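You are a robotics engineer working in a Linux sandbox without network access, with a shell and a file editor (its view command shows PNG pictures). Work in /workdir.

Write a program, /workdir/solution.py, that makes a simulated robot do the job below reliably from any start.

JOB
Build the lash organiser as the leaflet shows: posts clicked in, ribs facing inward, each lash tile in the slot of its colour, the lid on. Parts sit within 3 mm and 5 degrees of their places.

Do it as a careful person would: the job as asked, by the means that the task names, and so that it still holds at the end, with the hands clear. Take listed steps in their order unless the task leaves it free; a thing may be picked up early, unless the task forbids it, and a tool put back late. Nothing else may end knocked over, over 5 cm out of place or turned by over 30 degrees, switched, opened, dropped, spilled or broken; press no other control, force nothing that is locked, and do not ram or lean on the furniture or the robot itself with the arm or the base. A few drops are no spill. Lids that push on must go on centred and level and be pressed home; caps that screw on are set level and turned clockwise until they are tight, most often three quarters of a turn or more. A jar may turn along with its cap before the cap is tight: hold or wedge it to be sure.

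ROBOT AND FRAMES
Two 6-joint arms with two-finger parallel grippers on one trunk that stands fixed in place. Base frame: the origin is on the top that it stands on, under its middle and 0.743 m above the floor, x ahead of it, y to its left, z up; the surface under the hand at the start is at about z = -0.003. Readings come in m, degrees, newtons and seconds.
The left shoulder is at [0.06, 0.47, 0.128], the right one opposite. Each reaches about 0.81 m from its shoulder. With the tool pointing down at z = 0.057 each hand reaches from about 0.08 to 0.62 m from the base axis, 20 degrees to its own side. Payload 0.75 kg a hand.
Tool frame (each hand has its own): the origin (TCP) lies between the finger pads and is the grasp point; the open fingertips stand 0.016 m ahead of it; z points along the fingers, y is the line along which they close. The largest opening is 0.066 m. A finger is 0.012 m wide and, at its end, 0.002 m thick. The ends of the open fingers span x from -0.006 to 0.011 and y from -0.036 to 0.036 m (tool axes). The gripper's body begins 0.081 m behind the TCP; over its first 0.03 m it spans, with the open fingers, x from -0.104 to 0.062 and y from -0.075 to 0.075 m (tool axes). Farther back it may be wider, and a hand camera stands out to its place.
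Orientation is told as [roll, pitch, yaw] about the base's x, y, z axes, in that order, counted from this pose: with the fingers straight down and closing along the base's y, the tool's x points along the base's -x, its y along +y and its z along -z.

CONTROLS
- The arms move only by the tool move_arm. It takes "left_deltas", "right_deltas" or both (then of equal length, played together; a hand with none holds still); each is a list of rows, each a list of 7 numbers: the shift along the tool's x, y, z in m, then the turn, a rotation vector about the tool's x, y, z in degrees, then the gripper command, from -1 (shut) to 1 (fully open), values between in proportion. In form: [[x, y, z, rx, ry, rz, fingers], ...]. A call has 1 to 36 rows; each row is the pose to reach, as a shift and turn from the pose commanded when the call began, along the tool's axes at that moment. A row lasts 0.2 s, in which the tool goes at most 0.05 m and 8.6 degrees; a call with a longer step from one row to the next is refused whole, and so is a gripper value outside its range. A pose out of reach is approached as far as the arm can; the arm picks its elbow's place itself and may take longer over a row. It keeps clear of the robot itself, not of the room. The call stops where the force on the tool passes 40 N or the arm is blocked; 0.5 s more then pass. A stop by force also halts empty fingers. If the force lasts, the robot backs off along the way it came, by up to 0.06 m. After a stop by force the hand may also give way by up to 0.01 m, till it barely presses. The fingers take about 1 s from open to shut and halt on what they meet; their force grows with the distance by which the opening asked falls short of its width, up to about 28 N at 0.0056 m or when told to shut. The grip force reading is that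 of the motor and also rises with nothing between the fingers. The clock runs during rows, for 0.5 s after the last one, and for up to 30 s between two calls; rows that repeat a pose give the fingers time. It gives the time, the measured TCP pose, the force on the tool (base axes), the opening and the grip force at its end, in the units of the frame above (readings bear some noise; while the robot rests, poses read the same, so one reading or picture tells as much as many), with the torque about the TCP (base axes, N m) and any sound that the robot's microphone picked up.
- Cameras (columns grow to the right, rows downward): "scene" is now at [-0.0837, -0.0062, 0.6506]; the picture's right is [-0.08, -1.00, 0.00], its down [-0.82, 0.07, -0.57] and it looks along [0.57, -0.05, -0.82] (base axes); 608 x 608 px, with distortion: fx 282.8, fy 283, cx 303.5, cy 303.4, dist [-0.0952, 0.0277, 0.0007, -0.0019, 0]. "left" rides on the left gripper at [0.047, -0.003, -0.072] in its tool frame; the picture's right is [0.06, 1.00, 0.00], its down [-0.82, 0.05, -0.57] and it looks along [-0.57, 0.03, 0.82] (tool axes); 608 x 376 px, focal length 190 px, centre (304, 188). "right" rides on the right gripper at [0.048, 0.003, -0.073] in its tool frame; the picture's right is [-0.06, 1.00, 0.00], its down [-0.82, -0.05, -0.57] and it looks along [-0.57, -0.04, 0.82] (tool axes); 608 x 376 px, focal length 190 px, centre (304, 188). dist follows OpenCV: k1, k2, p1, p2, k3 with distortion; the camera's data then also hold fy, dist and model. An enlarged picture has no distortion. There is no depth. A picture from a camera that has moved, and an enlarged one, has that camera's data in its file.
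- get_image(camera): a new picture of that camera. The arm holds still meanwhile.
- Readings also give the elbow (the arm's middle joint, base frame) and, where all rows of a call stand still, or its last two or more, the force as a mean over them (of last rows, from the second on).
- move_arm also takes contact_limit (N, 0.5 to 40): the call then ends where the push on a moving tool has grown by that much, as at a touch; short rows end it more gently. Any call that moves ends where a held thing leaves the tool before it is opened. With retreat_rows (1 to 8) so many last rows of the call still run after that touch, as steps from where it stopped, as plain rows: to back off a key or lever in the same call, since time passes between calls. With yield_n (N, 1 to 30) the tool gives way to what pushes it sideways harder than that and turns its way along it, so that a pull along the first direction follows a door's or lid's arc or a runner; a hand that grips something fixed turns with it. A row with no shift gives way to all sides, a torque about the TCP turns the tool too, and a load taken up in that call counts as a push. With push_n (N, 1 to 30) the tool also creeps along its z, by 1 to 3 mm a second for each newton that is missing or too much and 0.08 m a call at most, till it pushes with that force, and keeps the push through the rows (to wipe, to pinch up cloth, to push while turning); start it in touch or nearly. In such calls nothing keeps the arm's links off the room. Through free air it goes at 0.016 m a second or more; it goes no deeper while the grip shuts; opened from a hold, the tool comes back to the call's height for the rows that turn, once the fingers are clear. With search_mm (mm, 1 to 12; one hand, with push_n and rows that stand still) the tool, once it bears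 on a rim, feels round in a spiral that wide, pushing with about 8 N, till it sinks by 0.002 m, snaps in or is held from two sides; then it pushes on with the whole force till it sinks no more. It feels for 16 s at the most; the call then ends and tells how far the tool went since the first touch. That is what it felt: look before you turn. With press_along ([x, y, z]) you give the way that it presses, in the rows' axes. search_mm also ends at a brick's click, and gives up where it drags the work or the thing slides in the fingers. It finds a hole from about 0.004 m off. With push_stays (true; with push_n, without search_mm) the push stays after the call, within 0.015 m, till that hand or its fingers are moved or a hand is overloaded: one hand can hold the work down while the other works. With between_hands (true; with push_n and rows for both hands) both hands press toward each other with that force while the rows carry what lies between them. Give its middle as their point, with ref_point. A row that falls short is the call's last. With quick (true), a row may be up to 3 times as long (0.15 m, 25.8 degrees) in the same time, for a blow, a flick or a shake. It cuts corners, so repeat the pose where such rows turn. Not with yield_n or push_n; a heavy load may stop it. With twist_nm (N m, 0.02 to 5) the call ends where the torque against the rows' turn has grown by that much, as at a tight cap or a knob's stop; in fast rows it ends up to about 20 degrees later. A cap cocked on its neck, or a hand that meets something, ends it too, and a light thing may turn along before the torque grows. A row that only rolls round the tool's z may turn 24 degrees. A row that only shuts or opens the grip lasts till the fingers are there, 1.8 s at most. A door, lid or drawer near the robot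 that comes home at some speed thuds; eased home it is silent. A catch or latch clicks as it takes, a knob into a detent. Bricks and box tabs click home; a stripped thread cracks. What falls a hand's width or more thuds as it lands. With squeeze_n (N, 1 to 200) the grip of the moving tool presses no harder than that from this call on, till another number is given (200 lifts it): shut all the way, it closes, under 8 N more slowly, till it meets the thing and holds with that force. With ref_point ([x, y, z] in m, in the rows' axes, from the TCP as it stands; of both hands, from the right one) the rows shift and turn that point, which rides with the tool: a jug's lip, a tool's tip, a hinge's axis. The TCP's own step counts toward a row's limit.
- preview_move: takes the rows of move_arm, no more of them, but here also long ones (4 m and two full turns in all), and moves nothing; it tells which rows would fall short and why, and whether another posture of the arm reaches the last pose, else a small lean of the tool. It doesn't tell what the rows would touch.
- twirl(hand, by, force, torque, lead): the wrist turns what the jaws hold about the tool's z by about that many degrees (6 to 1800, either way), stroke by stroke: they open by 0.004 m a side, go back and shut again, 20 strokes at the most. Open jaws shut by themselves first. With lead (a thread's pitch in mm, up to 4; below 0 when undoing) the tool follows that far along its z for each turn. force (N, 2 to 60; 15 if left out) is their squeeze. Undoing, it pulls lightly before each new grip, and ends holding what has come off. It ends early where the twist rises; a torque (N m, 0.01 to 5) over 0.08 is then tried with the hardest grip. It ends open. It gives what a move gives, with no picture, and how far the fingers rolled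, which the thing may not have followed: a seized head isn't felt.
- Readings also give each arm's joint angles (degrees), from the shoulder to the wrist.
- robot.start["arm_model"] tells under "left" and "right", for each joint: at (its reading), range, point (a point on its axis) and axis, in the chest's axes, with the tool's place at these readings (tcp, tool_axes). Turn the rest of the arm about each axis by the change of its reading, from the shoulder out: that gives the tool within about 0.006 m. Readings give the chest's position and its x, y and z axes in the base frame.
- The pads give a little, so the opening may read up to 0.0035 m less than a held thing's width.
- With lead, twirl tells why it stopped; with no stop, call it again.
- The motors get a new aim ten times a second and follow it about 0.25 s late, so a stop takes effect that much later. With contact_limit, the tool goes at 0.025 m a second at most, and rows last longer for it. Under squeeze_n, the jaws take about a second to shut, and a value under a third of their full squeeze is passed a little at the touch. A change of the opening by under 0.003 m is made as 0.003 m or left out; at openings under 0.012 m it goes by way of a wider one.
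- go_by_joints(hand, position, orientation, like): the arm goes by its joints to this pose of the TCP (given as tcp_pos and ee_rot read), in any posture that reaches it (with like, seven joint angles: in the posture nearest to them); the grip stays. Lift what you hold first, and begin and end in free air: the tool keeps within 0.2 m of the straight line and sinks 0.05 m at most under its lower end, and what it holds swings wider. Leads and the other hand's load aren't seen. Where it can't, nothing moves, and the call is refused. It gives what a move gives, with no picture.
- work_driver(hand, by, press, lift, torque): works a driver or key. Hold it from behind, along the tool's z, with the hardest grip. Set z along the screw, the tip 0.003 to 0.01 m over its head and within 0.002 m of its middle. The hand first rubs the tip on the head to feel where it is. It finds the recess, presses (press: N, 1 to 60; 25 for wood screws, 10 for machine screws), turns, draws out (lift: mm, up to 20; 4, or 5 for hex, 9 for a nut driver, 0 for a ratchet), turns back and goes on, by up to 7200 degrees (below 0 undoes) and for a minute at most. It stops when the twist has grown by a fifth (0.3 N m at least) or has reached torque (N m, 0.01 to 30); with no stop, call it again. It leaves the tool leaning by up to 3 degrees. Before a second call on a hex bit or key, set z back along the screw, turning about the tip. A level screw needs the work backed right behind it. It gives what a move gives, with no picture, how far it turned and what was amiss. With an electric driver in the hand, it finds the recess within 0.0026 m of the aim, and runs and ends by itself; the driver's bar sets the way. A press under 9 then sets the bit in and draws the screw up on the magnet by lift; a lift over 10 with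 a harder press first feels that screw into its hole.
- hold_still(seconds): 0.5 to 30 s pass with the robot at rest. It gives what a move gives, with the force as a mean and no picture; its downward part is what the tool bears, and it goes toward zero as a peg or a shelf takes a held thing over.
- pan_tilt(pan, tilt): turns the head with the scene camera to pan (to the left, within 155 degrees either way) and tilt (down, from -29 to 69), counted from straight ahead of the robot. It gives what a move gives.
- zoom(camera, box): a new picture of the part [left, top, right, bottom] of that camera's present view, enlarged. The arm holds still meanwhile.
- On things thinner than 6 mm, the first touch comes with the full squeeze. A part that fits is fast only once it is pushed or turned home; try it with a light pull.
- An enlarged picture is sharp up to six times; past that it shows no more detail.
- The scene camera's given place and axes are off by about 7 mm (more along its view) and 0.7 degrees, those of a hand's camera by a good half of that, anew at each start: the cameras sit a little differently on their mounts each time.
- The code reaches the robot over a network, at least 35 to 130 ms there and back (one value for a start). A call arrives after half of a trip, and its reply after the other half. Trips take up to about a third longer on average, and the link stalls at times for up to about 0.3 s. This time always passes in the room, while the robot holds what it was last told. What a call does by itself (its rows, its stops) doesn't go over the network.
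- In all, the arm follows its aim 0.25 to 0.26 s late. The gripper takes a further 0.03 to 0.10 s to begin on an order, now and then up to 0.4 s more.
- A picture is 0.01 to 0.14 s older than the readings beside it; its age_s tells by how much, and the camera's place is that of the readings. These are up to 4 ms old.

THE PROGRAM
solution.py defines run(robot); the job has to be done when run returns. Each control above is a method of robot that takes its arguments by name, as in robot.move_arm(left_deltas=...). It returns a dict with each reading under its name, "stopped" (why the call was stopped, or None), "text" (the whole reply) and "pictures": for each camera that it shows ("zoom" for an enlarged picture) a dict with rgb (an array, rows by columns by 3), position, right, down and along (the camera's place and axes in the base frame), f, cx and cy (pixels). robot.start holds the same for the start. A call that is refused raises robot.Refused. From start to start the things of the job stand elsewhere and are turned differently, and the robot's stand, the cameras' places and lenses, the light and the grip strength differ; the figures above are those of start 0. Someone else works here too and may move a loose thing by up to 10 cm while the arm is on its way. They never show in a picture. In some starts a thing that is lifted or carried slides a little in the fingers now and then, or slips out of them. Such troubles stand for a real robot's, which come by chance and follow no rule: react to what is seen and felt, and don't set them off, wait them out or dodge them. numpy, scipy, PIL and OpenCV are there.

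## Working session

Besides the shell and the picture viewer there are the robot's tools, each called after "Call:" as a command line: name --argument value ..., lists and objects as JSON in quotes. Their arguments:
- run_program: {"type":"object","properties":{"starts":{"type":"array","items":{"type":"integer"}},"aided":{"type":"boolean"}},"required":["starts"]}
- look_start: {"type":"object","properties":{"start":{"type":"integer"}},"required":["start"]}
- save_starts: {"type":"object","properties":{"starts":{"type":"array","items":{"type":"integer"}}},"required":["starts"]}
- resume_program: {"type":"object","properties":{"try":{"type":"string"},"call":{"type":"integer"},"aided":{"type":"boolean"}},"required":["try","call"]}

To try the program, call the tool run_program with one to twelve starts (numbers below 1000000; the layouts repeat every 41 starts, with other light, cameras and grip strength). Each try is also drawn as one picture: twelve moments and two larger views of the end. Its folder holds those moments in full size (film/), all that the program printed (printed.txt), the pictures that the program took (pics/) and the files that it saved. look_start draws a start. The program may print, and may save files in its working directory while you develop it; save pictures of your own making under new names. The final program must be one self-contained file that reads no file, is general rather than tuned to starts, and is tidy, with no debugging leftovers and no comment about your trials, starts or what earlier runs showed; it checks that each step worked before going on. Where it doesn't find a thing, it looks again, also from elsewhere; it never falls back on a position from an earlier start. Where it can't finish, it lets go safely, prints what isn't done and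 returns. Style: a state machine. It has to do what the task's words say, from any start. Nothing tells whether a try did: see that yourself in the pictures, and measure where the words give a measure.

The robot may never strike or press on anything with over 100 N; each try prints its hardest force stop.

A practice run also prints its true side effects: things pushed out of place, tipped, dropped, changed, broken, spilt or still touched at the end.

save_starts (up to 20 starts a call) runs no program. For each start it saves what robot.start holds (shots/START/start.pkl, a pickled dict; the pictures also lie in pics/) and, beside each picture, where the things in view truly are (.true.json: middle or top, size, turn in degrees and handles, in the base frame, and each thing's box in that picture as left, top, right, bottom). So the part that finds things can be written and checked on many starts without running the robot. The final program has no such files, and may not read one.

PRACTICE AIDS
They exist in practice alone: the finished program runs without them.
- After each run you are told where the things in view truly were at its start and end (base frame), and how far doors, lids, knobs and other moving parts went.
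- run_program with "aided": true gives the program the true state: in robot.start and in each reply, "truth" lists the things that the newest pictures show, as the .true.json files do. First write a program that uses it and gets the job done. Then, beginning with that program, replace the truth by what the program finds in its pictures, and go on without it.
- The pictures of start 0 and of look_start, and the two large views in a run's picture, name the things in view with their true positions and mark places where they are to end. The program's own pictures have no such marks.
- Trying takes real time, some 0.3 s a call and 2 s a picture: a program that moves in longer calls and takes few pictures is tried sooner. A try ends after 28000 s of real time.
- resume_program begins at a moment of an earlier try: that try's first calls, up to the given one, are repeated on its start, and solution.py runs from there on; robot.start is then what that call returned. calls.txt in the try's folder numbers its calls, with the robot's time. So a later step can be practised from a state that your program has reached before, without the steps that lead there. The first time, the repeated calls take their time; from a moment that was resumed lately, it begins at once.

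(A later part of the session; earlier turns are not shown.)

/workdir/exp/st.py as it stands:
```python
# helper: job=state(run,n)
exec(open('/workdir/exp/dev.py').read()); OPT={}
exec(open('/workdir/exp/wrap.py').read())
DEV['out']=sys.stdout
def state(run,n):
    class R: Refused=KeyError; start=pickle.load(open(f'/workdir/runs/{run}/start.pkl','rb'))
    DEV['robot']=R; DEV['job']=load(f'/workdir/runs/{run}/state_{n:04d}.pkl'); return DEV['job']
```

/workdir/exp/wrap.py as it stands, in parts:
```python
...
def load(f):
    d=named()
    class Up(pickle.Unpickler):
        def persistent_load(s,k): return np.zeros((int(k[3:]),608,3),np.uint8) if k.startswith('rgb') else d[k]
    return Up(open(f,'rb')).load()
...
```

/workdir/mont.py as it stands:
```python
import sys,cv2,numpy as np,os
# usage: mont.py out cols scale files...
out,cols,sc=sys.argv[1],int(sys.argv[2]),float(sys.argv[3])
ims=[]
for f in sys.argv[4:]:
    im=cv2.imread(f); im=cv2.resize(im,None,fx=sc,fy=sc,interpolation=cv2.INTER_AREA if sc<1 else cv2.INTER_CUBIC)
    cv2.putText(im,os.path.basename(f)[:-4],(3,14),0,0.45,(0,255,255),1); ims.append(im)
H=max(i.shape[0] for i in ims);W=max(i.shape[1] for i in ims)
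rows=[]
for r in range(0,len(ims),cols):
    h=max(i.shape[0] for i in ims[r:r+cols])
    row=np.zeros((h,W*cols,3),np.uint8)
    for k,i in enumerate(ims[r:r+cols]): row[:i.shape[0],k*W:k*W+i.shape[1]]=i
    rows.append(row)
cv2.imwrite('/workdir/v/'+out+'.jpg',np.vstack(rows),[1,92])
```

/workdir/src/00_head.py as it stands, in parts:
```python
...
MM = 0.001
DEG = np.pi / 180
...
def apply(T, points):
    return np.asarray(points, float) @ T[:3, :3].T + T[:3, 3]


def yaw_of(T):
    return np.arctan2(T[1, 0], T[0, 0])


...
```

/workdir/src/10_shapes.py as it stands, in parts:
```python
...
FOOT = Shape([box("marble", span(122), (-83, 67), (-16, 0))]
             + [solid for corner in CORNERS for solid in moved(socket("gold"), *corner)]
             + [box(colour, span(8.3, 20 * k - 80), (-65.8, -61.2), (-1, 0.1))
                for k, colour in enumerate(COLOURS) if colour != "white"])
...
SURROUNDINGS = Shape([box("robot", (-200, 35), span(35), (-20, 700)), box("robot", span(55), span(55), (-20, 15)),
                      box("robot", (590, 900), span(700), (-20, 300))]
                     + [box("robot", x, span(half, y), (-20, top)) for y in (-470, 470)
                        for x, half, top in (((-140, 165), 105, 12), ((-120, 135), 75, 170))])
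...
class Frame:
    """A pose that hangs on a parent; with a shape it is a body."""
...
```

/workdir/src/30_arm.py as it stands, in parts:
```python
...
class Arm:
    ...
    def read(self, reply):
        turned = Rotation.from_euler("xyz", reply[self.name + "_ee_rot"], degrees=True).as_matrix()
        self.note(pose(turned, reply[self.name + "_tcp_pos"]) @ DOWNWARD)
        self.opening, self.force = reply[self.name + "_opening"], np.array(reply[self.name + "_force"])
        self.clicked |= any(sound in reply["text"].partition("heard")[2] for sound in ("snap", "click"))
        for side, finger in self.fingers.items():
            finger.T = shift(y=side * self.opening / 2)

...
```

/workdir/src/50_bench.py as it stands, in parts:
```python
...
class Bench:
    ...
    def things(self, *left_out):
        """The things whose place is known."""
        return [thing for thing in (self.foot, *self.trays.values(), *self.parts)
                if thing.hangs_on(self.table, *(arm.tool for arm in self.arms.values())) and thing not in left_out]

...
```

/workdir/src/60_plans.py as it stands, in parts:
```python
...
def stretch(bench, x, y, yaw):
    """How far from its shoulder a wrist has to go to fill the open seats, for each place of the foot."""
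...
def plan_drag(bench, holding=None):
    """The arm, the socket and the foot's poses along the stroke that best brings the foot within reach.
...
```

```bash
cd /workdir && cat src/20_vision*
```

```text
# ---------------------------------------------------------------- seeing

def likeness(colour, material):
    """How well colours (relative to the table's) match the materials, from 0 to 1."""
    hsv = cv2.cvtColor(np.float32(colour).reshape(1, -1, 3), cv2.COLOR_RGB2HSV).reshape(np.shape(colour))
    hue, width, s_low, s_high, v_low, v_high = np.moveaxis(np.float32(list(LOOKS.values()))[material], -1, 0)
    h, s, v = np.moveaxis(hsv, -1, 0)
    s = s - 0.025 / (v + 0.03)
    misses = [(np.abs(wrap(h - hue, 360)) - width) / 10, (s_low - s) / (0.3 * np.abs(s_low) + 0.02),
              (s - s_high) / 0.12, (v_low - v) / 0.12, (v - v_high) / 0.15]
    return np.clip(1 - np.max(misses, axis=0), 0, 1)


class View:
    """An undistorted picture and the frame of the camera that took it."""

    def __init__(self, picture, camera, grey):
        self.colour = picture["rgb"].astype(np.float32) / np.float32(grey)
        self.f, self.centre = picture["f"], np.array([picture["cx"], picture["cy"]]) - 0.5
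        self.size = np.array(self.colour.shape[1::-1])
        self.camera, self.masks, self.blinding = camera, {}, 255 / np.float32(grey)

    def pixels(self, local):
        return self.f * local[..., :2] / np.maximum(local[..., 2:], 1e-4) + self.centre

    def project(self, points):
        return self.pixels(apply(inverse(self.camera.world), points))

    def rays(self, pixels):
        return np.c_[(np.reshape(pixels, (-1, 2)) - self.centre) / self.f, np.ones(np.size(pixels) // 2)]

    def on_level(self, pixels, z):
        """Where the pixels' rays meet the level z."""
        T = self.camera.world
        rays = self.rays(pixels) @ T[:3, :3].T
        return T[:3, 3] + rays * ((z - T[2, 3]) / np.minimum(rays[:, 2], -1e-3))[:, None]

    def inside(self, pixels, margin=0):
        return np.all((pixels >= margin) & (pixels <= self.size - 1 - margin), axis=-1)

    def sample(self, pixels, image=None):
        """Values of the picture at a grid of pixels."""
        return cv2.remap(self.colour if image is None else image, np.float32(pixels), None,
                         cv2.INTER_LINEAR, borderMode=cv2.BORDER_REPLICATE)

    def likeness(self, colour, material):
        """Like the plain likeness, but glare may be gold too."""
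        glare = np.clip(((colour / self.blinding)[..., :2].min(-1) - 0.9) / 0.07, 0, 0.8)
        return np.maximum(likeness(colour, material), glare * (material == GOLD))

    def mask(self, material):
        if material not in self.masks:
            self.masks[material] = likeness(cv2.GaussianBlur(self.colour, (0, 0), 0.7), MATERIALS.index(material))
        return self.masks[material]

    def silhouette(self, bodies):
        """A picture that is 1 where the bodies' coloured solids are."""
        image = np.zeros(self.colour.shape[:2], np.float32)
        for body in bodies:
            for material, corners in zip(body.shape.material, body.shape.corners):
                if material >= GOLD:
                    outline = np.int32(np.clip(self.project(apply(body.world, corners)), -9999, 9999))
                    cv2.fillConvexPoly(image, cv2.convexHull(outline), 1.0)
        return cv2.dilate(image, np.ones((3, 3)))

    def cast(self, pixels, bodies, sees_glass):
        """For each pixel the depth, body, material and face normal that the models predict."""
        rays = self.rays(pixels)
        depth, normal = np.full(len(rays), 9.0), np.zeros((len(rays), 3))
        owner, material = np.full(len(rays), -1), np.zeros(len(rays), int)
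        to_camera = inverse(self.camera.world)
        for number, body in enumerate(bodies):
            T, shape = to_camera @ body.world, body.shape
            bounds = apply(T, shape.bounds)
            outline = self.pixels(bounds)
            low, high = outline.min(1), outline.max(1)
            solids = np.flatnonzero((bounds[..., 2].max(1) > 0) & np.all((high > 0) & (low < self.size), axis=1))
            u, v = pixels[:, :1], pixels[:, 1:]
            ray, solid = np.nonzero((u >= low[solids, 0]) & (u <= high[solids, 0])
                                    & (v >= low[solids, 1]) & (v <= high[solids, 1])
                                    & (sees_glass[:, None] | (shape.material[solids] != GLASS)))
            if not len(ray):
                continue
            solid = solids[solid]
            normals = shape.planes[..., :3] @ T[:3, :3].T
            heights = normals @ T[:3, 3] - shape.planes[..., 3]
            slope = np.einsum("nkj,nj->nk", normals[solid], rays[ray]) + 1e-12
            reach = heights[solid] / slope
            entries = np.where(slope < 0, reach, -np.inf)
            face, entry = entries.argmax(1), entries.max(1)
            hits = np.flatnonzero((entry > 0.005) & (entry < np.where(slope > 0, reach, np.inf).min(1))
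                                  & (entry < depth[ray]))
            hits = hits[np.argsort(-entry[hits])]
            depth[ray[hits]], owner[ray[hits]] = entry[hits], number
            material[ray[hits]] = shape.material[solid[hits]]
            normal[ray[hits]] = normals[solid[hits], face[hits]]
        return depth, owner, material, normal


class Edges:
    """Points on the visible model edges in one view, and the picture's edges beside them."""

    def __init__(self, view, bodies, tracked, spacing):
        self.view, self.bodies = view, bodies
        to_camera = inverse(view.camera.world)
        found = []
        for number, body in enumerate(bodies):
            if body not in tracked:
                continue
            T = to_camera @ body.world
            local = apply(T, body.shape.points)
            index = np.flatnonzero((local[:, 2] > 0.02) & view.inside(view.pixels(local), 5))
            local = local[index]
            along = view.pixels(local + body.shape.steps[index] @ T[:3, :3].T) - view.pixels(local)
            kept = np.flatnonzero(np.diff(np.cumsum(np.r_[0, norm(along)]) // spacing))
            found.append(np.c_[local[kept], unit(along[kept]), np.full(len(kept), number), index[kept],
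                               body.shape.glassy[index[kept]]])
        found = np.vstack(found)
        pixels, across = view.pixels(found[:, :3]), found[:, 4:2:-1] * [1, -1]
        offsets = np.array([-2.5, -0.1, 0.1, 2.5])
        probes = (pixels + offsets[:, None, None] * across).reshape(-1, 2)
        depth, owner, material, normal = (a.reshape(4, len(found), *a.shape[1:])
                                          for a in view.cast(probes, bodies, np.tile(found[:, 7] > 0, 4)))
        gap = (depth[1:3] - found[:, 2]) / (found[:, 2] / view.f + 0.05 * MM)
        own = (np.abs(gap) < 1.5) & (owner[1:3] == found[:, 5])
        alike = np.sum(normal[:-1] * normal[1:], axis=2)
        outline = material[1] != material[2]
        crease = ((alike[1] < 0.5) | (np.abs(depth[1] - depth[2]) > 8 * MM)) & (alike[0] > 0.98) & (alike[2] > 0.98)
        crease &= material[1] != GLASS
        hidden = (material == ROBOT).any(0) | ((material[1:3] == FINGER) & ~own).any(0)
        kept = (own.any(0) & (gap.min(0) > -1.5) & (outline | crease) & ~hidden
                & (material[0] == material[1]) & (material[2] == material[3]))
        flip = ~own[0] | (own[1] & (material[2] > material[1]))
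        self.local, self.pixels = found[kept, :3], pixels[kept]
        self.across = np.where(flip[:, None], -across, across)[kept]
        self.owner, self.index = found[kept, 5].astype(int), found[kept, 6].astype(int)
        self.inner = np.where(flip, material[2], material[1])[kept]
        self.outer = np.where(flip, material[1], material[2])[kept]

    def slopes(self, belief):
        """How far each point moves across its edge (pixels) for each error."""
        camera = self.view.camera
        push = np.c_[self.across, -np.sum(self.across * self.local[:, :2], 1) / self.local[:, 2]]
        push = (push * self.view.f / self.local[:, 2:]) @ camera.world[:3, :3].T
        push = np.c_[push, np.cross(apply(camera.world, self.local), push)]
        slopes = -push @ belief.motion(camera)
        for number in set(self.owner):
            slopes[self.owner == number] += push[self.owner == number] @ belief.motion(self.bodies[number])
        return slopes

    def noise(self):
        """Deviation of each point (pixels), from the picture's grain and the model's roughness."""
        roughness = np.array([body.shape.roughness for body in self.bodies])[self.owner]
        return np.hypot(1.2, roughness * self.view.f / self.local[:, 2])

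    def search(self, reach):
        """For each point and each offset across its edge: the nearest picture edge and its worth."""
        if not len(self.pixels):
            return np.zeros((2, 0, 2 * reach + 1))
        offsets = np.arange(-reach - 4, reach + 5)
        grid = self.pixels[:, None] + offsets[:, None] * self.across[:, None]
        along = self.across[:, None, ::-1] * [1, -1]
        profile = np.mean([self.view.sample(grid + k * along) for k in (-3, -1.5, 0, 1.5, 3)], axis=0)
        profile = ndimage.gaussian_filter1d(profile, 0.7, axis=1)
        change = (profile[:, 4:-2] - profile[:, 2:-4])
        light = change.mean(2)
        strength = np.sqrt(light ** 2 + 2 * np.sum((change - light[..., None]) ** 2, axis=2))
        before, here, after = strength[:, :-2], strength[:, 1:-1], strength[:, 2:]
        inner, outer = (profile[:, 1:-7] + profile[:, 2:-6]) / 2, (profile[:, 6:-2] + profile[:, 7:-1]) / 2
        is_inner, stays_inner = (self.view.likeness(side, self.inner[:, None]) for side in (inner, outer))
        is_outer = likeness(outer, self.outer[:, None]) * (self.outer != NOTHING)[:, None]
        fits = np.where((self.inner == self.outer)[:, None], 0.5 * stays_inner,
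                        np.maximum(1 - stays_inner, 0.5 * is_outer))
        fits[self.inner == GLASS] = 1
        contrast = here / (0.025 + 0.04 * profile[:, 4:-4].mean(2))
        worth = contrast ** 2 / (1 + contrast ** 2) * (0.1 + 0.9 * is_inner) * (0.1 + 0.9 * fits)
        peak = (here > before) & (here >= after) & self.view.inside(grid[:, 4:-4], 2)
        peak &= (worth > 0.12) & (here > 0.35 * ndimage.maximum_filter1d(here, 9, axis=1))
        place = offsets[4:-4] + 0.5 * (after - before) / np.maximum(2 * here - before - after, 1e-6)
        column = np.arange(2 * reach + 1)
        left = np.maximum.accumulate(np.where(peak, column, -999), axis=1)
        right = np.minimum.accumulate(np.where(peak, column, 999)[:, ::-1], axis=1)[:, ::-1]
        nearest = np.clip(np.where(column - left <= right - column, left, right), 0, 2 * reach)
        return np.array([np.take_along_axis(a * peak, nearest, axis=1) for a in (place, worth)])


class Fit:
    """Moves the frames, within their covariance, till the models' edges meet the pictures'."""

    def __init__(self, views, bodies, tracked, belief, starts=60):
        self.belief, self.priors = belief, {frame: frame.T for frame in belief.slots}
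        values, vectors = np.linalg.eigh(belief.covariance)
        self.root = (vectors * np.sqrt(np.abs(values)))[:, values > 1e-13]
        state = np.zeros(self.root.shape[1])
        for stage in range(4):
            self.edges = [Edges(view, bodies, tracked, 5 if stage else 9) for view in views]
            J = np.vstack([edges.slopes(belief) for edges in self.edges]) @ self.root
            self.noise = np.concatenate([edges.noise() for edges in self.edges])
            doubt = np.percentile(norm(J), 90) if len(J) and not stage else 0.0
            reach = int(min(8 + 3 * doubt, 110))
            self.places, self.worths = np.concatenate([edges.search(reach) for edges in self.edges], axis=1)
            ways, guesses = np.eye(len(state)), np.zeros((1, len(state)))
            if doubt > 1.2:
                ways = np.linalg.eigh(J.T @ J)[1][:, -12:]
                guesses = np.random.default_rng(0).normal(size=(starts, ways.shape[1]))
                guesses *= np.linspace(0, 1.5, starts)[:, None] ** 0.5
            widths = np.geomspace(3 / stage, 0.9, 6) if stage else np.geomspace(max(0.7 * doubt, 3), 1.3, 14)
            step = ways @ self.settle(J @ ways, state @ ways, guesses, widths)
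            state = state + step
            errors = self.root @ state
            for frame, slot in belief.slots.items():
                frame.T = self.priors[frame] @ twist(errors[slot])
            if stage and np.abs(J @ step).max(initial=0) < 1.5:
                break
        self.surprise = norm(state)

    def settle(self, J, state, guesses, widths):
        """Runs robust least squares from every guess and returns the step that ends best."""
        reach, rows = self.places.shape[1] // 2, np.arange(len(J))
        for width in widths:
            offset = guesses @ J.T
            column = np.clip(np.rint(offset).astype(int) + reach, 0, 2 * reach)
            miss, worth = self.places[rows, column] - offset, self.worths[rows, column]
            agreement = worth * np.exp(-0.5 * (miss / np.maximum(width, 0.6 * self.noise)) ** 2)
            weight = agreement / np.maximum(self.noise, 1.5 * width) ** 2
            hessian = (weight[:, None] * J.T) @ J + np.eye(len(state))
            guesses = guesses + np.linalg.solve(hessian, ((weight * miss) @ J - state - guesses)[..., None])[..., 0]
        scores = agreement.sum(1) - np.sum((state + guesses) ** 2, axis=1)
        best = scores.argmax()
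        self.score, self.hessian = scores[best], hessian[best]
        self.borne_out = (agreement[best] > 0.05) & (np.abs(miss[best]) < 1.1 * self.noise)
        return guesses[best]

    def support(self, *bodies):
        """The share of the bodies' visible edges that the pictures bear out."""
        weight = np.concatenate([np.array([not bodies or body in bodies for body in edges.bodies])[edges.owner]
                                 * np.where(edges.inner == edges.outer, 0.2, 1) for edges in self.edges])
        return weight @ self.borne_out / (weight.sum() + 4)

    def accept(self):
        self.belief.covariance = self.root @ np.linalg.solve(self.hessian, self.root.T)

    def undo(self):
        for frame, prior in self.priors.items():
            frame.T = prior


def likely_places(view, marks, region, level, known=(), count=4):
    """The level poses in the region at which the marks (material, weight, x, y, z in mm) match best."""
    cell = 3 * MM
    rim = int(max(np.hypot(x, y) for _, _, x, y, _ in marks) * MM / cell) + 2
    xs, ys = (np.arange(low - rim * cell, high + rim * cell, cell) for low, high in region)
    unexplained = 1 - view.silhouette(known)
    masks = {material: cv2.GaussianBlur(view.mask(material) * unexplained, (0, 0), 1.5)
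             for material in {mark[0] for mark in marks}}
    plans = {}
    for material, z in {(mark[0], mark[4]) for mark in marks}:
        pixels = view.project(np.stack(np.broadcast_arrays(xs[:, None], ys, level + z * MM), axis=2))
        plans[material, z] = view.sample(pixels, masks[material]) * view.inside(pixels)
    yaws = np.arange(0, 360, 4) * DEG
    scores = np.zeros((len(yaws), len(xs) - 2 * rim, len(ys) - 2 * rim), np.float32)
    for score, yaw in zip(scores, yaws):
        cells = rim + np.rint(apply(turn(z=yaw), [mark[2:] for mark in marks]) * MM / cell).astype(int)
        for (material, weight, _, _, z), (i, j, _) in zip(marks, cells):
            score += weight * plans[material, z][i:i + score.shape[0], j:j + score.shape[1]]
    scores /= sum(max(mark[1], 0) for mark in marks)
    places = []
    while len(places) < count and scores.max() > 0.3:
        k, i, j = np.unravel_index(scores.argmax(), scores.shape)
        places.append(shift(xs[i + rim], ys[j + rim], level) @ turn(z=yaws[k]))
        scores[np.abs(wrap(yaws - yaws[k], np.pi)) < 0.7, max(i - 5, 0):i + 6, max(j - 5, 0):j + 6] = 0
    return places


class Clues:
    """What a view says about a thing of that material: 1 where it shows, -1 where not, 0 where it can't tell."""

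    CELL = 3

    def __init__(self, view, material, bodies):
        self.view, self.to_camera = view, inverse(view.camera.world)
        grid = np.stack(np.meshgrid(*(np.arange(0, size, self.CELL) for size in view.size)), axis=2)
        depth, owner = (a.reshape(grid.shape[:2]) for a in
                        view.cast(grid.reshape(-1, 2), bodies, np.zeros(grid.size // 2, bool))[:2])
        shows = view.sample(grid, cv2.GaussianBlur(view.mask(material), (0, 0), 1))
        table = (owner < 0) & (shows > 0.5)
        if material == "white" and table.any():
            red, _, blue = np.moveaxis(view.sample(grid, cv2.GaussianBlur(view.colour, (0, 0), 2)) + 0.01, 2, 0)
            shows *= np.clip((blue / red / np.percentile((blue / red)[table], 35) - 1.025) / 0.04, 0, 1)
        alike = np.isin(owner, [number for number in np.unique(owner[owner >= 0]) if shows[owner == number].mean() > 0.5])
        self.map = np.float32(np.dstack([np.minimum(2 * shows - 1, ~ndimage.binary_dilation(alike, iterations=2)), depth]))

    def at(self, points):
        local = apply(self.to_camera, points)
        pixels = self.view.pixels(local)
        says, depth = np.moveaxis(self.view.sample(pixels / self.CELL, self.map), -1, 0)
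        return says * self.view.inside(pixels) * (local[..., 2] < depth + 4 * MM)


def likely_poses(clues, half, places, tumbles, count=4):
    """The poses near the places at which a block of that half size best accounts for the clues."""
    rng = np.random.default_rng(0)
    inner = half * np.array(list(itertools.product(*(np.arange(1 - n, n, 2) / n for n in np.ceil(np.sqrt(half / MM))))))

    def scores(turns, middles):
        axes = turns.as_matrix()
        points = middles[:, None] + inner @ axes.transpose(0, 2, 1)
        sights = [np.einsum("nij,ni->nj", axes, unit(middles - clue.view.camera.world[:3, 3])) for clue in clues]
        return sum(np.abs(sight) @ (half.prod() / half) * clue.at(points).mean(1) for sight, clue in zip(sights, clues))

    votes = np.maximum(sum(clue.at(places) for clue in clues).ravel(), 0) ** 4 + 1e-9
    middles = rng.choice(places.reshape(-1, 3), 3000, p=votes / votes.sum())
    turns = Rotation.from_quat(rng.normal(size=(len(middles), 4)) * [tumbles, tumbles, 1, 1])
    best = scores(turns, middles)
    for size, number in zip(np.geomspace(1, 0.08, 60), np.geomspace(500, 60, 60)):
        kept = np.argsort(-best)[:int(number)]
        steps = size * rng.normal(size=(2, len(kept), 3))
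        turned, shifted = Rotation.from_rotvec(0.2 * steps[0] * [tumbles, tumbles, 1]) * turns[kept], middles[kept] + 7 * MM * steps[1]
        trial = scores(turned, shifted)
        better = (trial > best[kept])[:, None]
        turns = Rotation.from_quat(np.where(better, turned.as_quat(), turns[kept].as_quat()))
        middles, best = np.where(better, shifted, middles[kept]), np.maximum(trial, best[kept])
    poses = []
    for k in np.argsort(-best)[:np.sum(best > 0)]:
        T = pose(turns[k].as_matrix(), middles[k])
        T = T @ turn(x=np.pi * (T[2, 2] < 0))
        if all(norm((T - other)[:3, 3]) > 6 * MM or np.abs(np.diag(inverse(T) @ other)).min() < 0.98 for other in poses):
            poses.append(T)
    return poses[:count]
```

```bash
cd /workdir && ls runs | tail -25; ./sm 016; ./lg 016_s51 0 400 'fit' | head -80
```

```text
014_start16
014_start17
014_start18
014_start19
014_start3
015_start1
015_start12
015_start13
015_start14
015_start2
015_start3
015_start4
015_start5
015_start6
015_start9
016_start41
016_start42
016_start43
016_start45
016_start46
016_start48
016_start50
016_start51
016_start56
016_start57
016_start41: [32]D [94](left hand): the held thing left the tool [94]('the post has slipped out') [114]found [151]('the post is not where it was') [167]found [180](left hand): the held thing left the tool [180]('the post has slipped out') [200]found [212]H [267]H [515]DROP yellow tile [532]found [532]('there is no way to take the yellow tile') [538]('there is no way to take the yellow tile') [542]('there is no way to take the yellow tile') [546]('there is no way to take the yellow tile') [550]('there is no way to take the yellow tile') [554]('there is no way to take the yellow tile') [558]('there is no way to take the yellow tile') [558]finish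 
016_start42: [32]D [97]('the post is not where it was') [113]found [158]H [206]H [259]DROP side panel [262]('the side panel has slipped out') [278]found [324]H [385]DROP end panel [403]found [453]H [509]DROP white tile [526]- [534]- [542]- [550]- [558]- [566]- [574]- [582]- [590]- [590]('no white tile is in sight') [604]- [612]- [620]- [628]- [636]- [644]- [652]- [660]- [668]- [668]('no white tile is in sight') [682]- [690]- [698]found [702]('the white tile is not where it was') [717]- [724]found [728]('the white tile is not where it was') [743]found [747]('the white tile is not where it was') [762]found [762]('there is no way to take the white tile') [768]('there is no way to take the white tile') [768]finish 
016_start43: [32]D [141]DROP post [144]('the post has slipped out') [161]found [173]H [233]H [366]DROP end panel [369]('the end panel has slipped out') [386]found [562]DROP orange tile [579]found [905]finish 
016_start45: [32]D [59]('the post is not where it was') [75]found [88](left hand): the held thing left the tool [88]DROP post [109]found [153]H [237]H [323]DROP side panel [340]found [350]H [368]H [701](left hand): the held thing left the tool [701]('the purple tile has slipped out') [721]found [820]DROP teal tile [837]found [968]finish 
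016_start46: [43]H [99](left hand): the held thing left the tool [99]('the post has slipped out') [119]found [131]H [175]('the post is not where it was') [190]found [202]H [205]DROP post [222]found [233]H [286]H [606]DROP red tile [623]found [676]DROP pink tile [693]found [693]('there is no way to take the pink tile') [699]('there is no way to take the pink tile') [703]('there is no way to take the pink tile') [707]('there is no way to take the pink tile') [711]('there is no way to take the pink tile') [715]('there is no way to take the pink tile') [719]('there is no way to take the pink tile') [719]finish 
016_start48: [32]D [50]D [63](left hand): the held thing left the tool [86]H [139]H [184]('the post is not where it was') [200]found [236]FLIP [319]DROP side panel [336]found [348]H [366]H [385]H [403]H [403]('no grip on the side panel suits its seat') [410]H [429]H [447]H [466]H [466]('no grip on the side panel suits its seat') [466]set_down [484]found [495]H [514]H [609]DROP end panel [626]found [626]('there is no way to take the end panel') [632]('there is no way to take the end panel') [636]('there is no way to take the end panel') [640]('there is no way to take the end panel') [644]('there is no way to take the end panel') [648]('there is no way to take the end panel') [652]('there is no way to take the end panel') [652]finish 
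016_start50: [32]D [92]H [183]DROP post [186]('the post has slipped out') [202]found [214]H [507]DROP orange tile [525]found [535]H [704]DROP blue tile [725]found [892]finish 
016_start51: [75]H [152]('the left hand does not settle') [170]found [207]('the left hand does not settle') [225]found [262]('the left hand does not settle') [280]found [317]('the left hand does not settle') [335]found [372]('the left hand does not settle') [390]found [427]('the left hand does not settle') [445]found [482]('the left hand does not settle') [500]found [537]('the left hand does not settle') [538]finish [539]REFUSED go_by_joints it found no way there; nothing moved [539]SETBACK Refused('it found no way there; nothing moved') [539]finish [540]REFUSED go_by_joints it found no way there; nothing moved [540]SETBACK Refused('it found no way there; nothing moved') [540]finish [541]REFUSED go_by_joints it found no way there; nothing moved [541]SETBACK Refused('it found no way there; nothing moved') 
016_start56: [32]D [129]H [185]DROP post [188]('the post has slipped out') [205]found [442]DROP yellow tile [459]found [474]H [729]DROP teal tile [746]found [762]H [895]finish 
016_start57: [32]D [65]D [96]D [127]D [160]D [191]D [224]D [258]D [291]D [324]D [400]H [483]H [614]H [633]H [652]H [671]H [671]('no grip on the end panel suits its seat') [679]H [699]H [718]H [737]H [737]('no grip on the end panel suits its seat') [743]D [775]H [794]H [813]H [832]H [832]('no grip on the end panel suits its seat') [832]set_down [851]found [860]('the fingers did not get hold') [876]found [886]('the fingers did not get hold') [902]found [914]H [973]H [975]DROP end panel [991]found [1006]H [1213]DROP pink tile [1216]('the pink tile has slipped out') [1232]found [1342]B awk: fatal: cannot open file `/workdir/runs/016_s51/dev.txt'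 for reading: No such file or directory
```

```bash
cd /workdir && ./lg 016_start51 100 210 'fit'; python3 exp/joints.py runs/016_start51 left 112 130; cat exp/joints.py
```

```text
[100] poise calls 1 above 4.3 [0.9 -0.7 13.0 -0.3 -0.5 0.1 ]
[103] dip [-0.4 0.1 6.2 0.4 0.3 0.1] F [-4.1 -7. 3.5]
[103] push_down 
[109] SOUND heard: snap
[110] press True calls 7 [-0.1 -1.1 -0.1 -0.5 0.6 0.2] F [[-4.1, -7.0, 3.5], [-1.5, 1.2, 2.8], [-3.8, -5.5, 7.6], [-3.3, -4.6, 11.1], [1.0, 1.1, 15.9], [-1.3, -0.6, 20.2]
[110] release 
[112] inspect 
[115] settled post [-0.0 -0.0 0.2 0.2 -0.0 -0. ]
[115] choose done 2 foot [270.1 -35.4 9.3] -3.2 t=429 cpu=14
[115] pick post at [141.7 355.8 2.7 ] axis [-0.9 -0.3 0.0] left pads [0. 0. 42.] tilt -44 open 30 q [-118. 5. 150. 30. 66. 17.]
[152] SETBACK Setback('the left hand does not settle')
[152] recover 
[153] survey 
[162] search 
[170] HUNT post True [0.1 0.3] [119.4 347.0 2.8 ] up [-1. 0. 0.] {'([0.2, 0.2, 0.0], 28.0, 90)'}
[170] choose done 2 foot [270.2 -35.4 9.3 ] -3.2 t=567 cpu=20
[170] pick post at [142.2 356.1 2.7] axis [-0.9 -0.3 0. ] left pads [0. 0. 42.] tilt -44 open 30 q [-118. 5. 150. 30. 66. 17.]
[207] SETBACK Setback('the left hand does not settle')
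[207] recover 
[208] survey 
117 36 244.2 dq [-85.1   -8.21  33.77  38.96  13.81 -39.24] lag [ 0.05 -0.14 -0.5   0.08  0.34 -0.25] [0.5, -1.9, 3.2]
118 6 246.0 dq [ -0.24   7.53  10.17  -1.52 -15.22  -9.72] lag [-0.19 -0.76 -0.72  0.16  0.69  0.48] [-0.5, -4.1, 7.6]
121 5 248.1 dq [ 0.03 -0.24  0.01 -0.02 -0.03 -0.06] lag [-0.04 -0.21  0.01 -0.1   0.18  0.06] [-0.9, 0.1, -6.4]
122 5 249.2 dq [ 0.19  0.37  0.07  0.28 -0.59 -0.04] lag [-0.8  -4.51 -1.5  -0.8   4.43  2.72] [0.4, 0.8, 1.7]
123 9 251.2 dq [-0.1  -0.13 -0.06  0.34 -1.8  -1.39] lag [-0.93 -6.41 -2.18 -1.7   7.75  4.66] [-2.0, -0.6, 3.4]
124 7 253.2 dq [-0.38 -0.01 -0.11 -0.12  0.07 -0.39] lag [-1.31 -6.42 -2.29 -1.82  7.82  4.27] [-1.8, -2.2, 4.0]
125 7 255.3 dq [ 0.    0.06 -0.09  0.15  0.15  0.27] lag [-1.31 -6.36 -2.37 -1.67  7.98  4.54] [-2.0, -1.2, 4.6]
126 7 257.3 dq [ 0.19 -0.45  0.18  0.01 -0.24  0.24] lag [-1.12 -6.81 -2.19 -1.67  7.73  4.78] [-2.6, -1.2, 3.6]
127 7 259.4 dq [ 0.02  0.66 -0.19 -0.1   0.12 -0.25] lag [-1.11 -6.16 -2.38 -1.77  7.86  4.54] [-2.0, -0.9, 4.6]
128 7 261.5 dq [-0.16 -0.27  0.09 -0.06 -0.04 -0.16] lag [-1.27 -6.42 -2.29 -1.83  7.82  4.38] [-1.8, -0.7, 4.1]
129 7 263.6 dq [-0.08  0.03  0.06  0.13  0.   -0.2 ] lag [-1.35 -6.4  -2.23 -1.7   7.82  4.18] [-1.7, -1.5, 3.7]
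130 7 265.7 dq [-0.04  0.14 -0.11  0.06  0.03  0.3 ] lag [-1.39 -6.26 -2.34 -1.64  7.86  4.48] [-2.5, -1.3, 4.6]
# joints.py run hand from to
exec(open('/workdir/exp/dev.py').read())
def jointlog(d,h):
    class R: start=pickle.load(open(d+'/start.pkl','rb'))
    A=Arm(R,h,Belief()); out=[]; C=None
    for i,(n,k,r) in enumerate(pickle.load(open(d+'/log.pkl','rb')),1):
        if n=='go_by_joints' and k['hand']==h: C=tcp({h+'_ee_rot':k['orientation'],h+'_tcp_pos':k['position']},h); qp=A.angles(tcp(r,h)); cp=A.angles(C)
        if n=='move_arm' and h+'_deltas' in k and C is not None:
            x=k[h+'_deltas'][-1]; C=C@twist(np.r_[x[:3],np.radians(x[3:6])]); q=A.angles(tcp(r,h))
            if r['stopped']: C=tcp(r,h)
            c=A.angles(C); out.append((i,len(k[h+'_deltas']),(q-qp)/DEG,(c-cp)/DEG,(q-c-A.sag(q))/DEG,r,q)); qp,cp=q,c
    return out
if __name__=='__main__' and len(sys.argv)>3:
    for i,n,dq,dc,e,r,q in jointlog(sys.argv[1],sys.argv[2]):
        if int(sys.argv[3])<=i<=int(sys.argv[4]): print(i,n,r['time'],'dq',dq,'lag',e,r[sys.argv[2]+'_force'])
```

```bash
cd /workdir && ./lg 016_start57 20 370 'fit|poise|dip'
```

```text
[32] search 
[32] choose done 0 foot [276.3 -6.9 6.6] -103.8 t=125 cpu=7
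[32] drag 
[41] grip 17.1 
[65] choose done 0 foot [238.9 1.7 7.1] -82.9 t=217 cpu=10
[65] drag 
[73] grip 17.1 
[96] choose done 0 foot [241.2 0.9 6.9] -82.9 t=307 cpu=12
[96] drag 
[104] grip 17.1 
[127] choose done 0 foot [233.0 -7.4 6.7] -88.9 t=387 cpu=14
[127] drag 
[136] grip 17.1 
[160] choose done 0 foot [239.5 -13.2 6.2] -93.3 t=473 cpu=17
[160] drag 
[168] grip 17.1 
[191] choose done 0 foot [244.3 -18.5 6.2] -92.3 t=546 cpu=19
[191] drag 
[200] grip 17.1 
[224] choose done 0 foot [241.9 -22.7 6.0] -93.4 t=611 cpu=21
[224] drag 
[234] grip 17.1 
[258] choose done 0 foot [240.1 -15.5 5.9] -93.8 t=671 cpu=23
[258] drag 
[267] grip 17.1 
[291] choose done 0 foot [242.1 -16.8 5.9] -94.2 t=734 cpu=25
[291] drag 
[300] grip 17.1 
[324] choose done 0 foot [234.7 -9.9 5.9] -88.6 t=793 cpu=27
[324] drag 
[333] grip 17.1 
[356] choose done 0 foot [239.4 -5.2 5.7] -84.7 t=852 cpu=29
[356] pick post at [206.6 166.9 4.3] axis [0.0 -0. 1. ] left pads [0. 0. 42.] tilt -28 open 30 q [-75. 18. 105. 19. 79. -143.]
[366] grip 17.1 [-0.3 -0.6 0.3 ]
[367] carry 
```

```bash
cd /workdir && cat > exp/dr.py <<'EOF'
exec(open('/workdir/exp/st.py').read())
import matplotlib; matplotlib.use('Agg')
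EOF
python3 -c "import matplotlib" ; ls exp; ls runs/016_start57/*.pkl | head -30; ./lg 016_start57 32 130 'poise|dip'
```

```text
an1.py
an2.pkl
an2.py
an3.py
an4.py
base.py
dev.py
dims1.py
dims2.pkl
dims2.py
dims3.py
dr.py
ed.py
edges.py
edges2.py
fric.py
grid.py
ht.py
hv.py
joints.py
kin.py
mini.py
offline.py
replay.py
src_v0
st.py
sup.py
wrap.py
runs/016_start57/hunt_0848.pkl
runs/016_start57/hunt_0851.pkl
runs/016_start57/hunt_0873.pkl
runs/016_start57/hunt_0876.pkl
runs/016_start57/hunt_0899.pkl
runs/016_start57/hunt_0902.pkl
runs/016_start57/hunt_0988.pkl
runs/016_start57/hunt_0991.pkl
runs/016_start57/hunt_1229.pkl
runs/016_start57/hunt_1232.pkl
runs/016_start57/log.pkl
runs/016_start57/start.pkl
runs/016_start57/state_0032.pkl
runs/016_start57/state_0065.pkl
runs/016_start57/state_0096.pkl
runs/016_start57/state_0127.pkl
runs/016_start57/state_0160.pkl
runs/016_start57/state_0191.pkl
runs/016_start57/state_0224.pkl
runs/016_start57/state_0258.pkl
runs/016_start57/state_0291.pkl
runs/016_start57/state_0324.pkl
runs/016_start57/state_0356.pkl
runs/016_start57/state_0388.pkl
runs/016_start57/state_0437.pkl
runs/016_start57/state_0471.pkl
runs/016_start57/state_0527.pkl
runs/016_start57/state_0567.pkl
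runs/016_start57/state_0605.pkl
runs/016_start57/state_0678.pkl
[32] search 
[32] choose done 0 foot [276.3 -6.9 6.6] -103.8 t=125 cpu=7
[32] drag 
[35] fit ok sup 0.7 sur 1.5 n 458 foot:0.8/183 tile tray:0.1/56
[41] grip 17.1 
[44] fit ok sup 0.8 sur 2.2 n 436 foot:0.8/429
[47] fit ok sup 0.8 sur 1.7 n 438 foot:0.9/413
[50] fit ok sup 0.8 sur 1.1 n 471 foot:0.9/422 panel tray:0.2/49
[53] fit ok sup 0.8 sur 1.0 n 445 foot:0.9/404 panel tray:0.2/41
[56] fit ok sup 0.8 sur 0.8 n 470 foot:0.9/421 panel tray:0.3/49
[59] fit ok sup 0.9 sur 0.8 n 449 foot:0.9/409
[65] fit ok sup 0.9 sur 1.6 n 506 foot:0.9/490
[65] choose done 0 foot [238.9 1.7 7.1] -82.9 t=217 cpu=10
[65] drag 
[68] fit ok sup 0.8 sur 1.2 n 337 foot:0.8/175
[73] grip 17.1 
[76] fit ok sup 0.9 sur 1.2 n 420 foot:0.9/420
[79] fit ok sup 0.9 sur 1.0 n 403 foot:0.9/403
[82] fit ok sup 0.9 sur 0.9 n 415 foot:0.9/414
[85] fit ok sup 0.9 sur 0.8 n 405 foot:0.9/402
[88] fit ok sup 0.9 sur 0.8 n 416 foot:0.9/413
[91] fit ok sup 0.9 sur 0.8 n 409 foot:0.9/405
[96] fit ok sup 0.9 sur 1.1 n 530 foot:0.9/495
[96] choose done 0 foot [241.2 0.9 6.9] -82.9 t=307 cpu=12
[96] drag 
[99] fit ok sup 0.8 sur 1.0 n 337 foot:0.7/171
[104] grip 17.1 
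[107] fit ok sup 0.9 sur 1.0 n 414 foot:0.9/411
[110] fit ok sup 0.9 sur 0.8 n 407 foot:0.9/406
[113] fit ok sup 0.9 sur 0.9 n 409 foot:0.9/406
[116] fit ok sup 0.9 sur 0.9 n 434 foot:0.9/434
[119] fit ok sup 0.9 sur 0.9 n 413 foot:0.9/413
[122] fit ok sup 0.9 sur 1.0 n 429 foot:0.9/429
[127] fit ok sup 0.8 sur 0.8 n 583 foot:0.9/527 panel tray:0.3/56
[127] choose done 0 foot [233.0 -7.4 6.7] -88.9 t=387 cpu=14
[127] drag Traceback (most recent call last):
  File "<string>", line 1, in <module>
    import matplotlib
ModuleNotFoundError: No module named 'matplotlib'
```

```bash
cd /workdir && python3 mont.py a 3 0.6 runs/016_start57/fit_00{05,44,47,50,53,56,59,65}_ok.jpg runs/016_start57/fit_0096_ok.jpg; ls runs/016_start57/ | head -40
```

```text
calls.txt
dev.txt
film
film.png
fit_0006_ok.jpg
fit_0007_ok.jpg
fit_0009_ok.jpg
fit_0010_ok.jpg
fit_0011_ok.jpg
fit_0015_ok.jpg
fit_0018_ok.jpg
fit_0021_ok.jpg
fit_0025_ok.jpg
fit_0028_ok.jpg
fit_0031_ok.jpg
fit_0035_ok.jpg
fit_0044_ok.jpg
fit_0047_ok.jpg
fit_0050_ok.jpg
fit_0053_ok.jpg
fit_0056_ok.jpg
fit_0059_ok.jpg
fit_0065_ok.jpg
fit_0068_ok.jpg
fit_0076_ok.jpg
fit_0079_ok.jpg
fit_0082_ok.jpg
fit_0085_ok.jpg
fit_0088_ok.jpg
fit_0091_ok.jpg
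fit_0096_ok.jpg
fit_0099_ok.jpg
fit_0107_ok.jpg
fit_0110_ok.jpg
fit_0113_ok.jpg
fit_0116_ok.jpg
fit_0119_ok.jpg
fit_0122_ok.jpg
fit_0127_ok.jpg
fit_0131_ok.jpg[ WARN:0@0.012] global loadsave.cpp:275 findDecoder imread_('runs/016_start57/fit_0005_ok.jpg'): can't open/read file: check file path/integrity
Traceback (most recent call last):
  File "/workdir/mont.py", line 6, in <module>
    im=cv2.imread(f); im=cv2.resize(im,None,fx=sc,fy=sc,interpolation=cv2.INTER_AREA if sc<1 else cv2.INTER_CUBIC)
                         ~~~~~~~~~~^^^^^^^^^^^^^^^^^^^^^^^^^^^^^^^^^^^^^^^^^^^^^^^^^^^^^^^^^^^^^^^^^^^^^^^^^^^^^^^
cv2.error: OpenCV(4.12.0) /io/opencv/modules/imgproc/src/resize.cpp:4208: error: (-215:Assertion failed) !ssize.empty() in function 'resize'
```

```bash
cd /workdir && cat > exp/dr.py <<'EOF'
exec(open('/workdir/exp/st.py').read())
def plot(b,strokes=(),name=None):
    im=np.full((520,900,3),255,np.uint8)
    px=lambda p:(int(450-p[1]*900),int(560-p[0]*900))
    for t in b.things()+[Frame(np.eye(4),None,SURROUNDINGS)]:
        for p in apply(t.world,t.shape.outline): cv2.circle(im,px(p),1,(0,0,0) if t is not b.foot else (255,0,0),-1)
    for s in strokes:
        for T in s[2][1:]:
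            cv2.circle(im,px(apply(T,np.r_[s[1],0]*MM)),2,(0,0,255),-1)
        for p in apply(s[2][-1],FOOT.outline): cv2.circle(im,px(p),1,(0,160,0),-1)
    return im
if __name__=='__main__':
    ims=[]
    for a in sys.argv[1:]:
        r,n=a.split(':'); j=state(r,int(n)); b=j.bench; t=time.time(); s=plan_drag(b)
        print(a,s[0].name,s[1],len(s[2]),s[2][-1][:2,3]/MM,yaw_of(s[2][-1])/DEG,stretch(b,*s[2][-1][:2,3],yaw_of(s[2][-1])),time.time()-t); ims.append(plot(b,[s]))
    cv2.imwrite('/workdir/v/a.jpg',np.vstack(ims))
EOF
python3 exp/dr.py 016_start57:32 016_start57:65 
```

```text
016_start57:32 left (-102, 50) 6 [237.7  -13.75] -91.14131770689268 0.5906256100895221 0.13913607597351074
016_start57:65 right (102, 50) 2 [234.52  -2.91] -85.78523965280894 0.5901779616674039 0.1263594627380371
```

View /workdir/v/a.jpg

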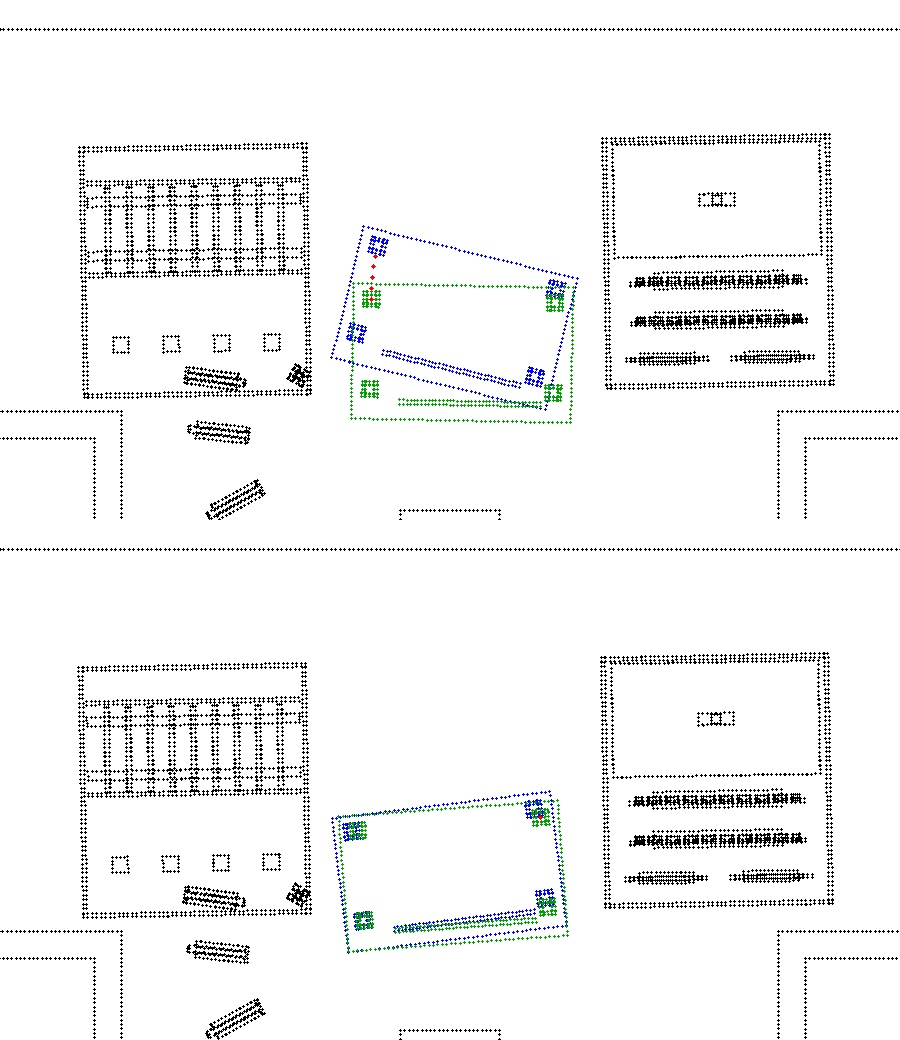

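```bash
cd /workdir && python3 - <<'EOF'
import pickle,glob,re,collections
L=pickle.load(open('runs/016_start51/log.pkl','rb'))
for i in (122,123): print(L[i-1][2]['text'][:900]); print(L[i-1][2].keys())
C=collections.Counter()
for f in sorted(glob.glob('runs/01[3-6]_*/log.pkl')):
    for i,(n,k,r) in enumerate(pickle.load(open(f,'rb')),1):
        for l in r['text'].split('\n'):
            if 'short' in l or 'reach' in l or 'clear' in l:
                C[(f[5:-8],re.sub(r'[\d.]+','#',l)[:170])]+=1
for k,v in C.items(): print(k,v)
EOF
```

```text
time: 249.2
left_tcp_pos: [0.0975, 0.3155, 0.0539]
left_ee_rot: [1.4, 46.9, -161.9]
left_force: [0.4, 0.8, 1.7]
left_torque: [-0.06, 0.16, -0.08]
left_opening: 0.0297
left_grip_force: 0.1
left_joint angles: [117.9, -3.4, 0.0, 146.8, -32.9, 75.9, -25.0]
left_elbow: [0.041, 0.433, 0.4308]
left hand out of reach, approached as far as the arm can: row 2 (row 2: the arm would meet the robot's body; short by 0.006 m and 0.0 degrees)
right_tcp_pos: [0.3414, -0.3521, 0.1802]
right_ee_rot: [1.0, -8.6, 103.2]
right_force: [0.5, 1.0, 4.1]
right_torque: [-0.12, 0.11, -0.07]
right_opening: 0.0661
right_grip_force: 0.1
right_joint angles: [17.1, -9.3, 0.0, 110.0, 8.7, 79.8, -87.8]
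right_elbow: [0.0701, -0.4671, 0.4339]
left joints allow a turn about the tool's z of: [150.0, -200.0]
chest position: [-0.0, 0.0001, 0.1281]
chest axes: [[1.0, 0.0, 0.0], [0.0, 1.0, 0.0], [0.0, 0.0, 1.0]]
head pan, tilt: [1
dict_keys(['stopped', 'text', 'time', 'left_tcp_pos', 'left_ee_rot', 'left_force', 'left_torque', 'left_opening', 'left_grip_force', 'left_joint angles', 'left_elbow', 'left hand out of reach, approached as far as the arm can', 'right_tcp_pos', 'right_ee_rot', 'right_force', 'right_torque', 'right_opening', 'right_grip_force', 'right_joint angles', 'right_elbow', "left joints allow a turn about the tool's z of", 'chest position', 'chest axes', 'head pan, tilt', 'truth', 'pictures'])
time: 251.2
left_tcp_pos: [0.0946, 0.3103, 0.0506]
left_ee_rot: [3.9, 45.2, -160.1]
left_force: [-2.0, -0.6, 3.4]
left_torque: [0.19, -0.02, 0.04]
left_opening: 0.0297
left_grip_force: 0.0
left_joint angles: [117.9, -3.5, 0.0, 146.7, -33.2, 74.0, -23.7]
left_elbow: [0.0409, 0.434, 0.431]
left hand out of reach, approached as far as the arm can: row 7 (row 7: the arm would meet the robot's body; short by 0.007 m and 1.0 degrees)
right_tcp_pos: [0.3414, -0.3521, 0.1802]
right_ee_rot: [1.0, -8.6, 103.2]
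right_force: [0.7, 1.2, 4.3]
right_torque: [-0.08, 0.1, -0.09]
right_opening: 0.0661
right_grip_force: 0.2
right_joint angles: [17.1, -9.3, 0.0, 110.0, 8.7, 79.8, -87.8]
right_elbow: [0.0701, -0.4671, 0.4339]
left joints allow a turn about the tool's z of: [150.0, -190.0]
chest position: [-0.0, 0.0001, 0.1281]
chest axes: [[1.0, 0.0, 0.0], [0.0, 1.0, 0.0], [0.0, 0.0, 1.0]]
head pan, tilt: [1
dict_keys(['stopped', 'text', 'time', 'left_tcp_pos', 'left_ee_rot', 'left_force', 'left_torque', 'left_opening', 'left_grip_force', 'left_joint angles', 'left_elbow', 'left hand out of reach, approached as far as the arm can', 'right_tcp_pos', 'right_ee_rot', 'right_force', 'right_torque', 'right_opening', 'right_grip_force', 'right_joint angles', 'right_elbow', "left joints allow a turn about the tool's z of", 'chest position', 'chest axes', 'head pan, tilt', 'truth', 'pictures'])
('016_start51', "left hand out of reach, approached as far as the arm can: row # (row #: the arm would meet the robot's body; short by # m and # degrees)") 14
('016_start51', 'left hand out of reach, approached as far as the arm can: row # (row #: joint # at its end (# is at the shoulder); short by # m and # degrees)') 2
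```

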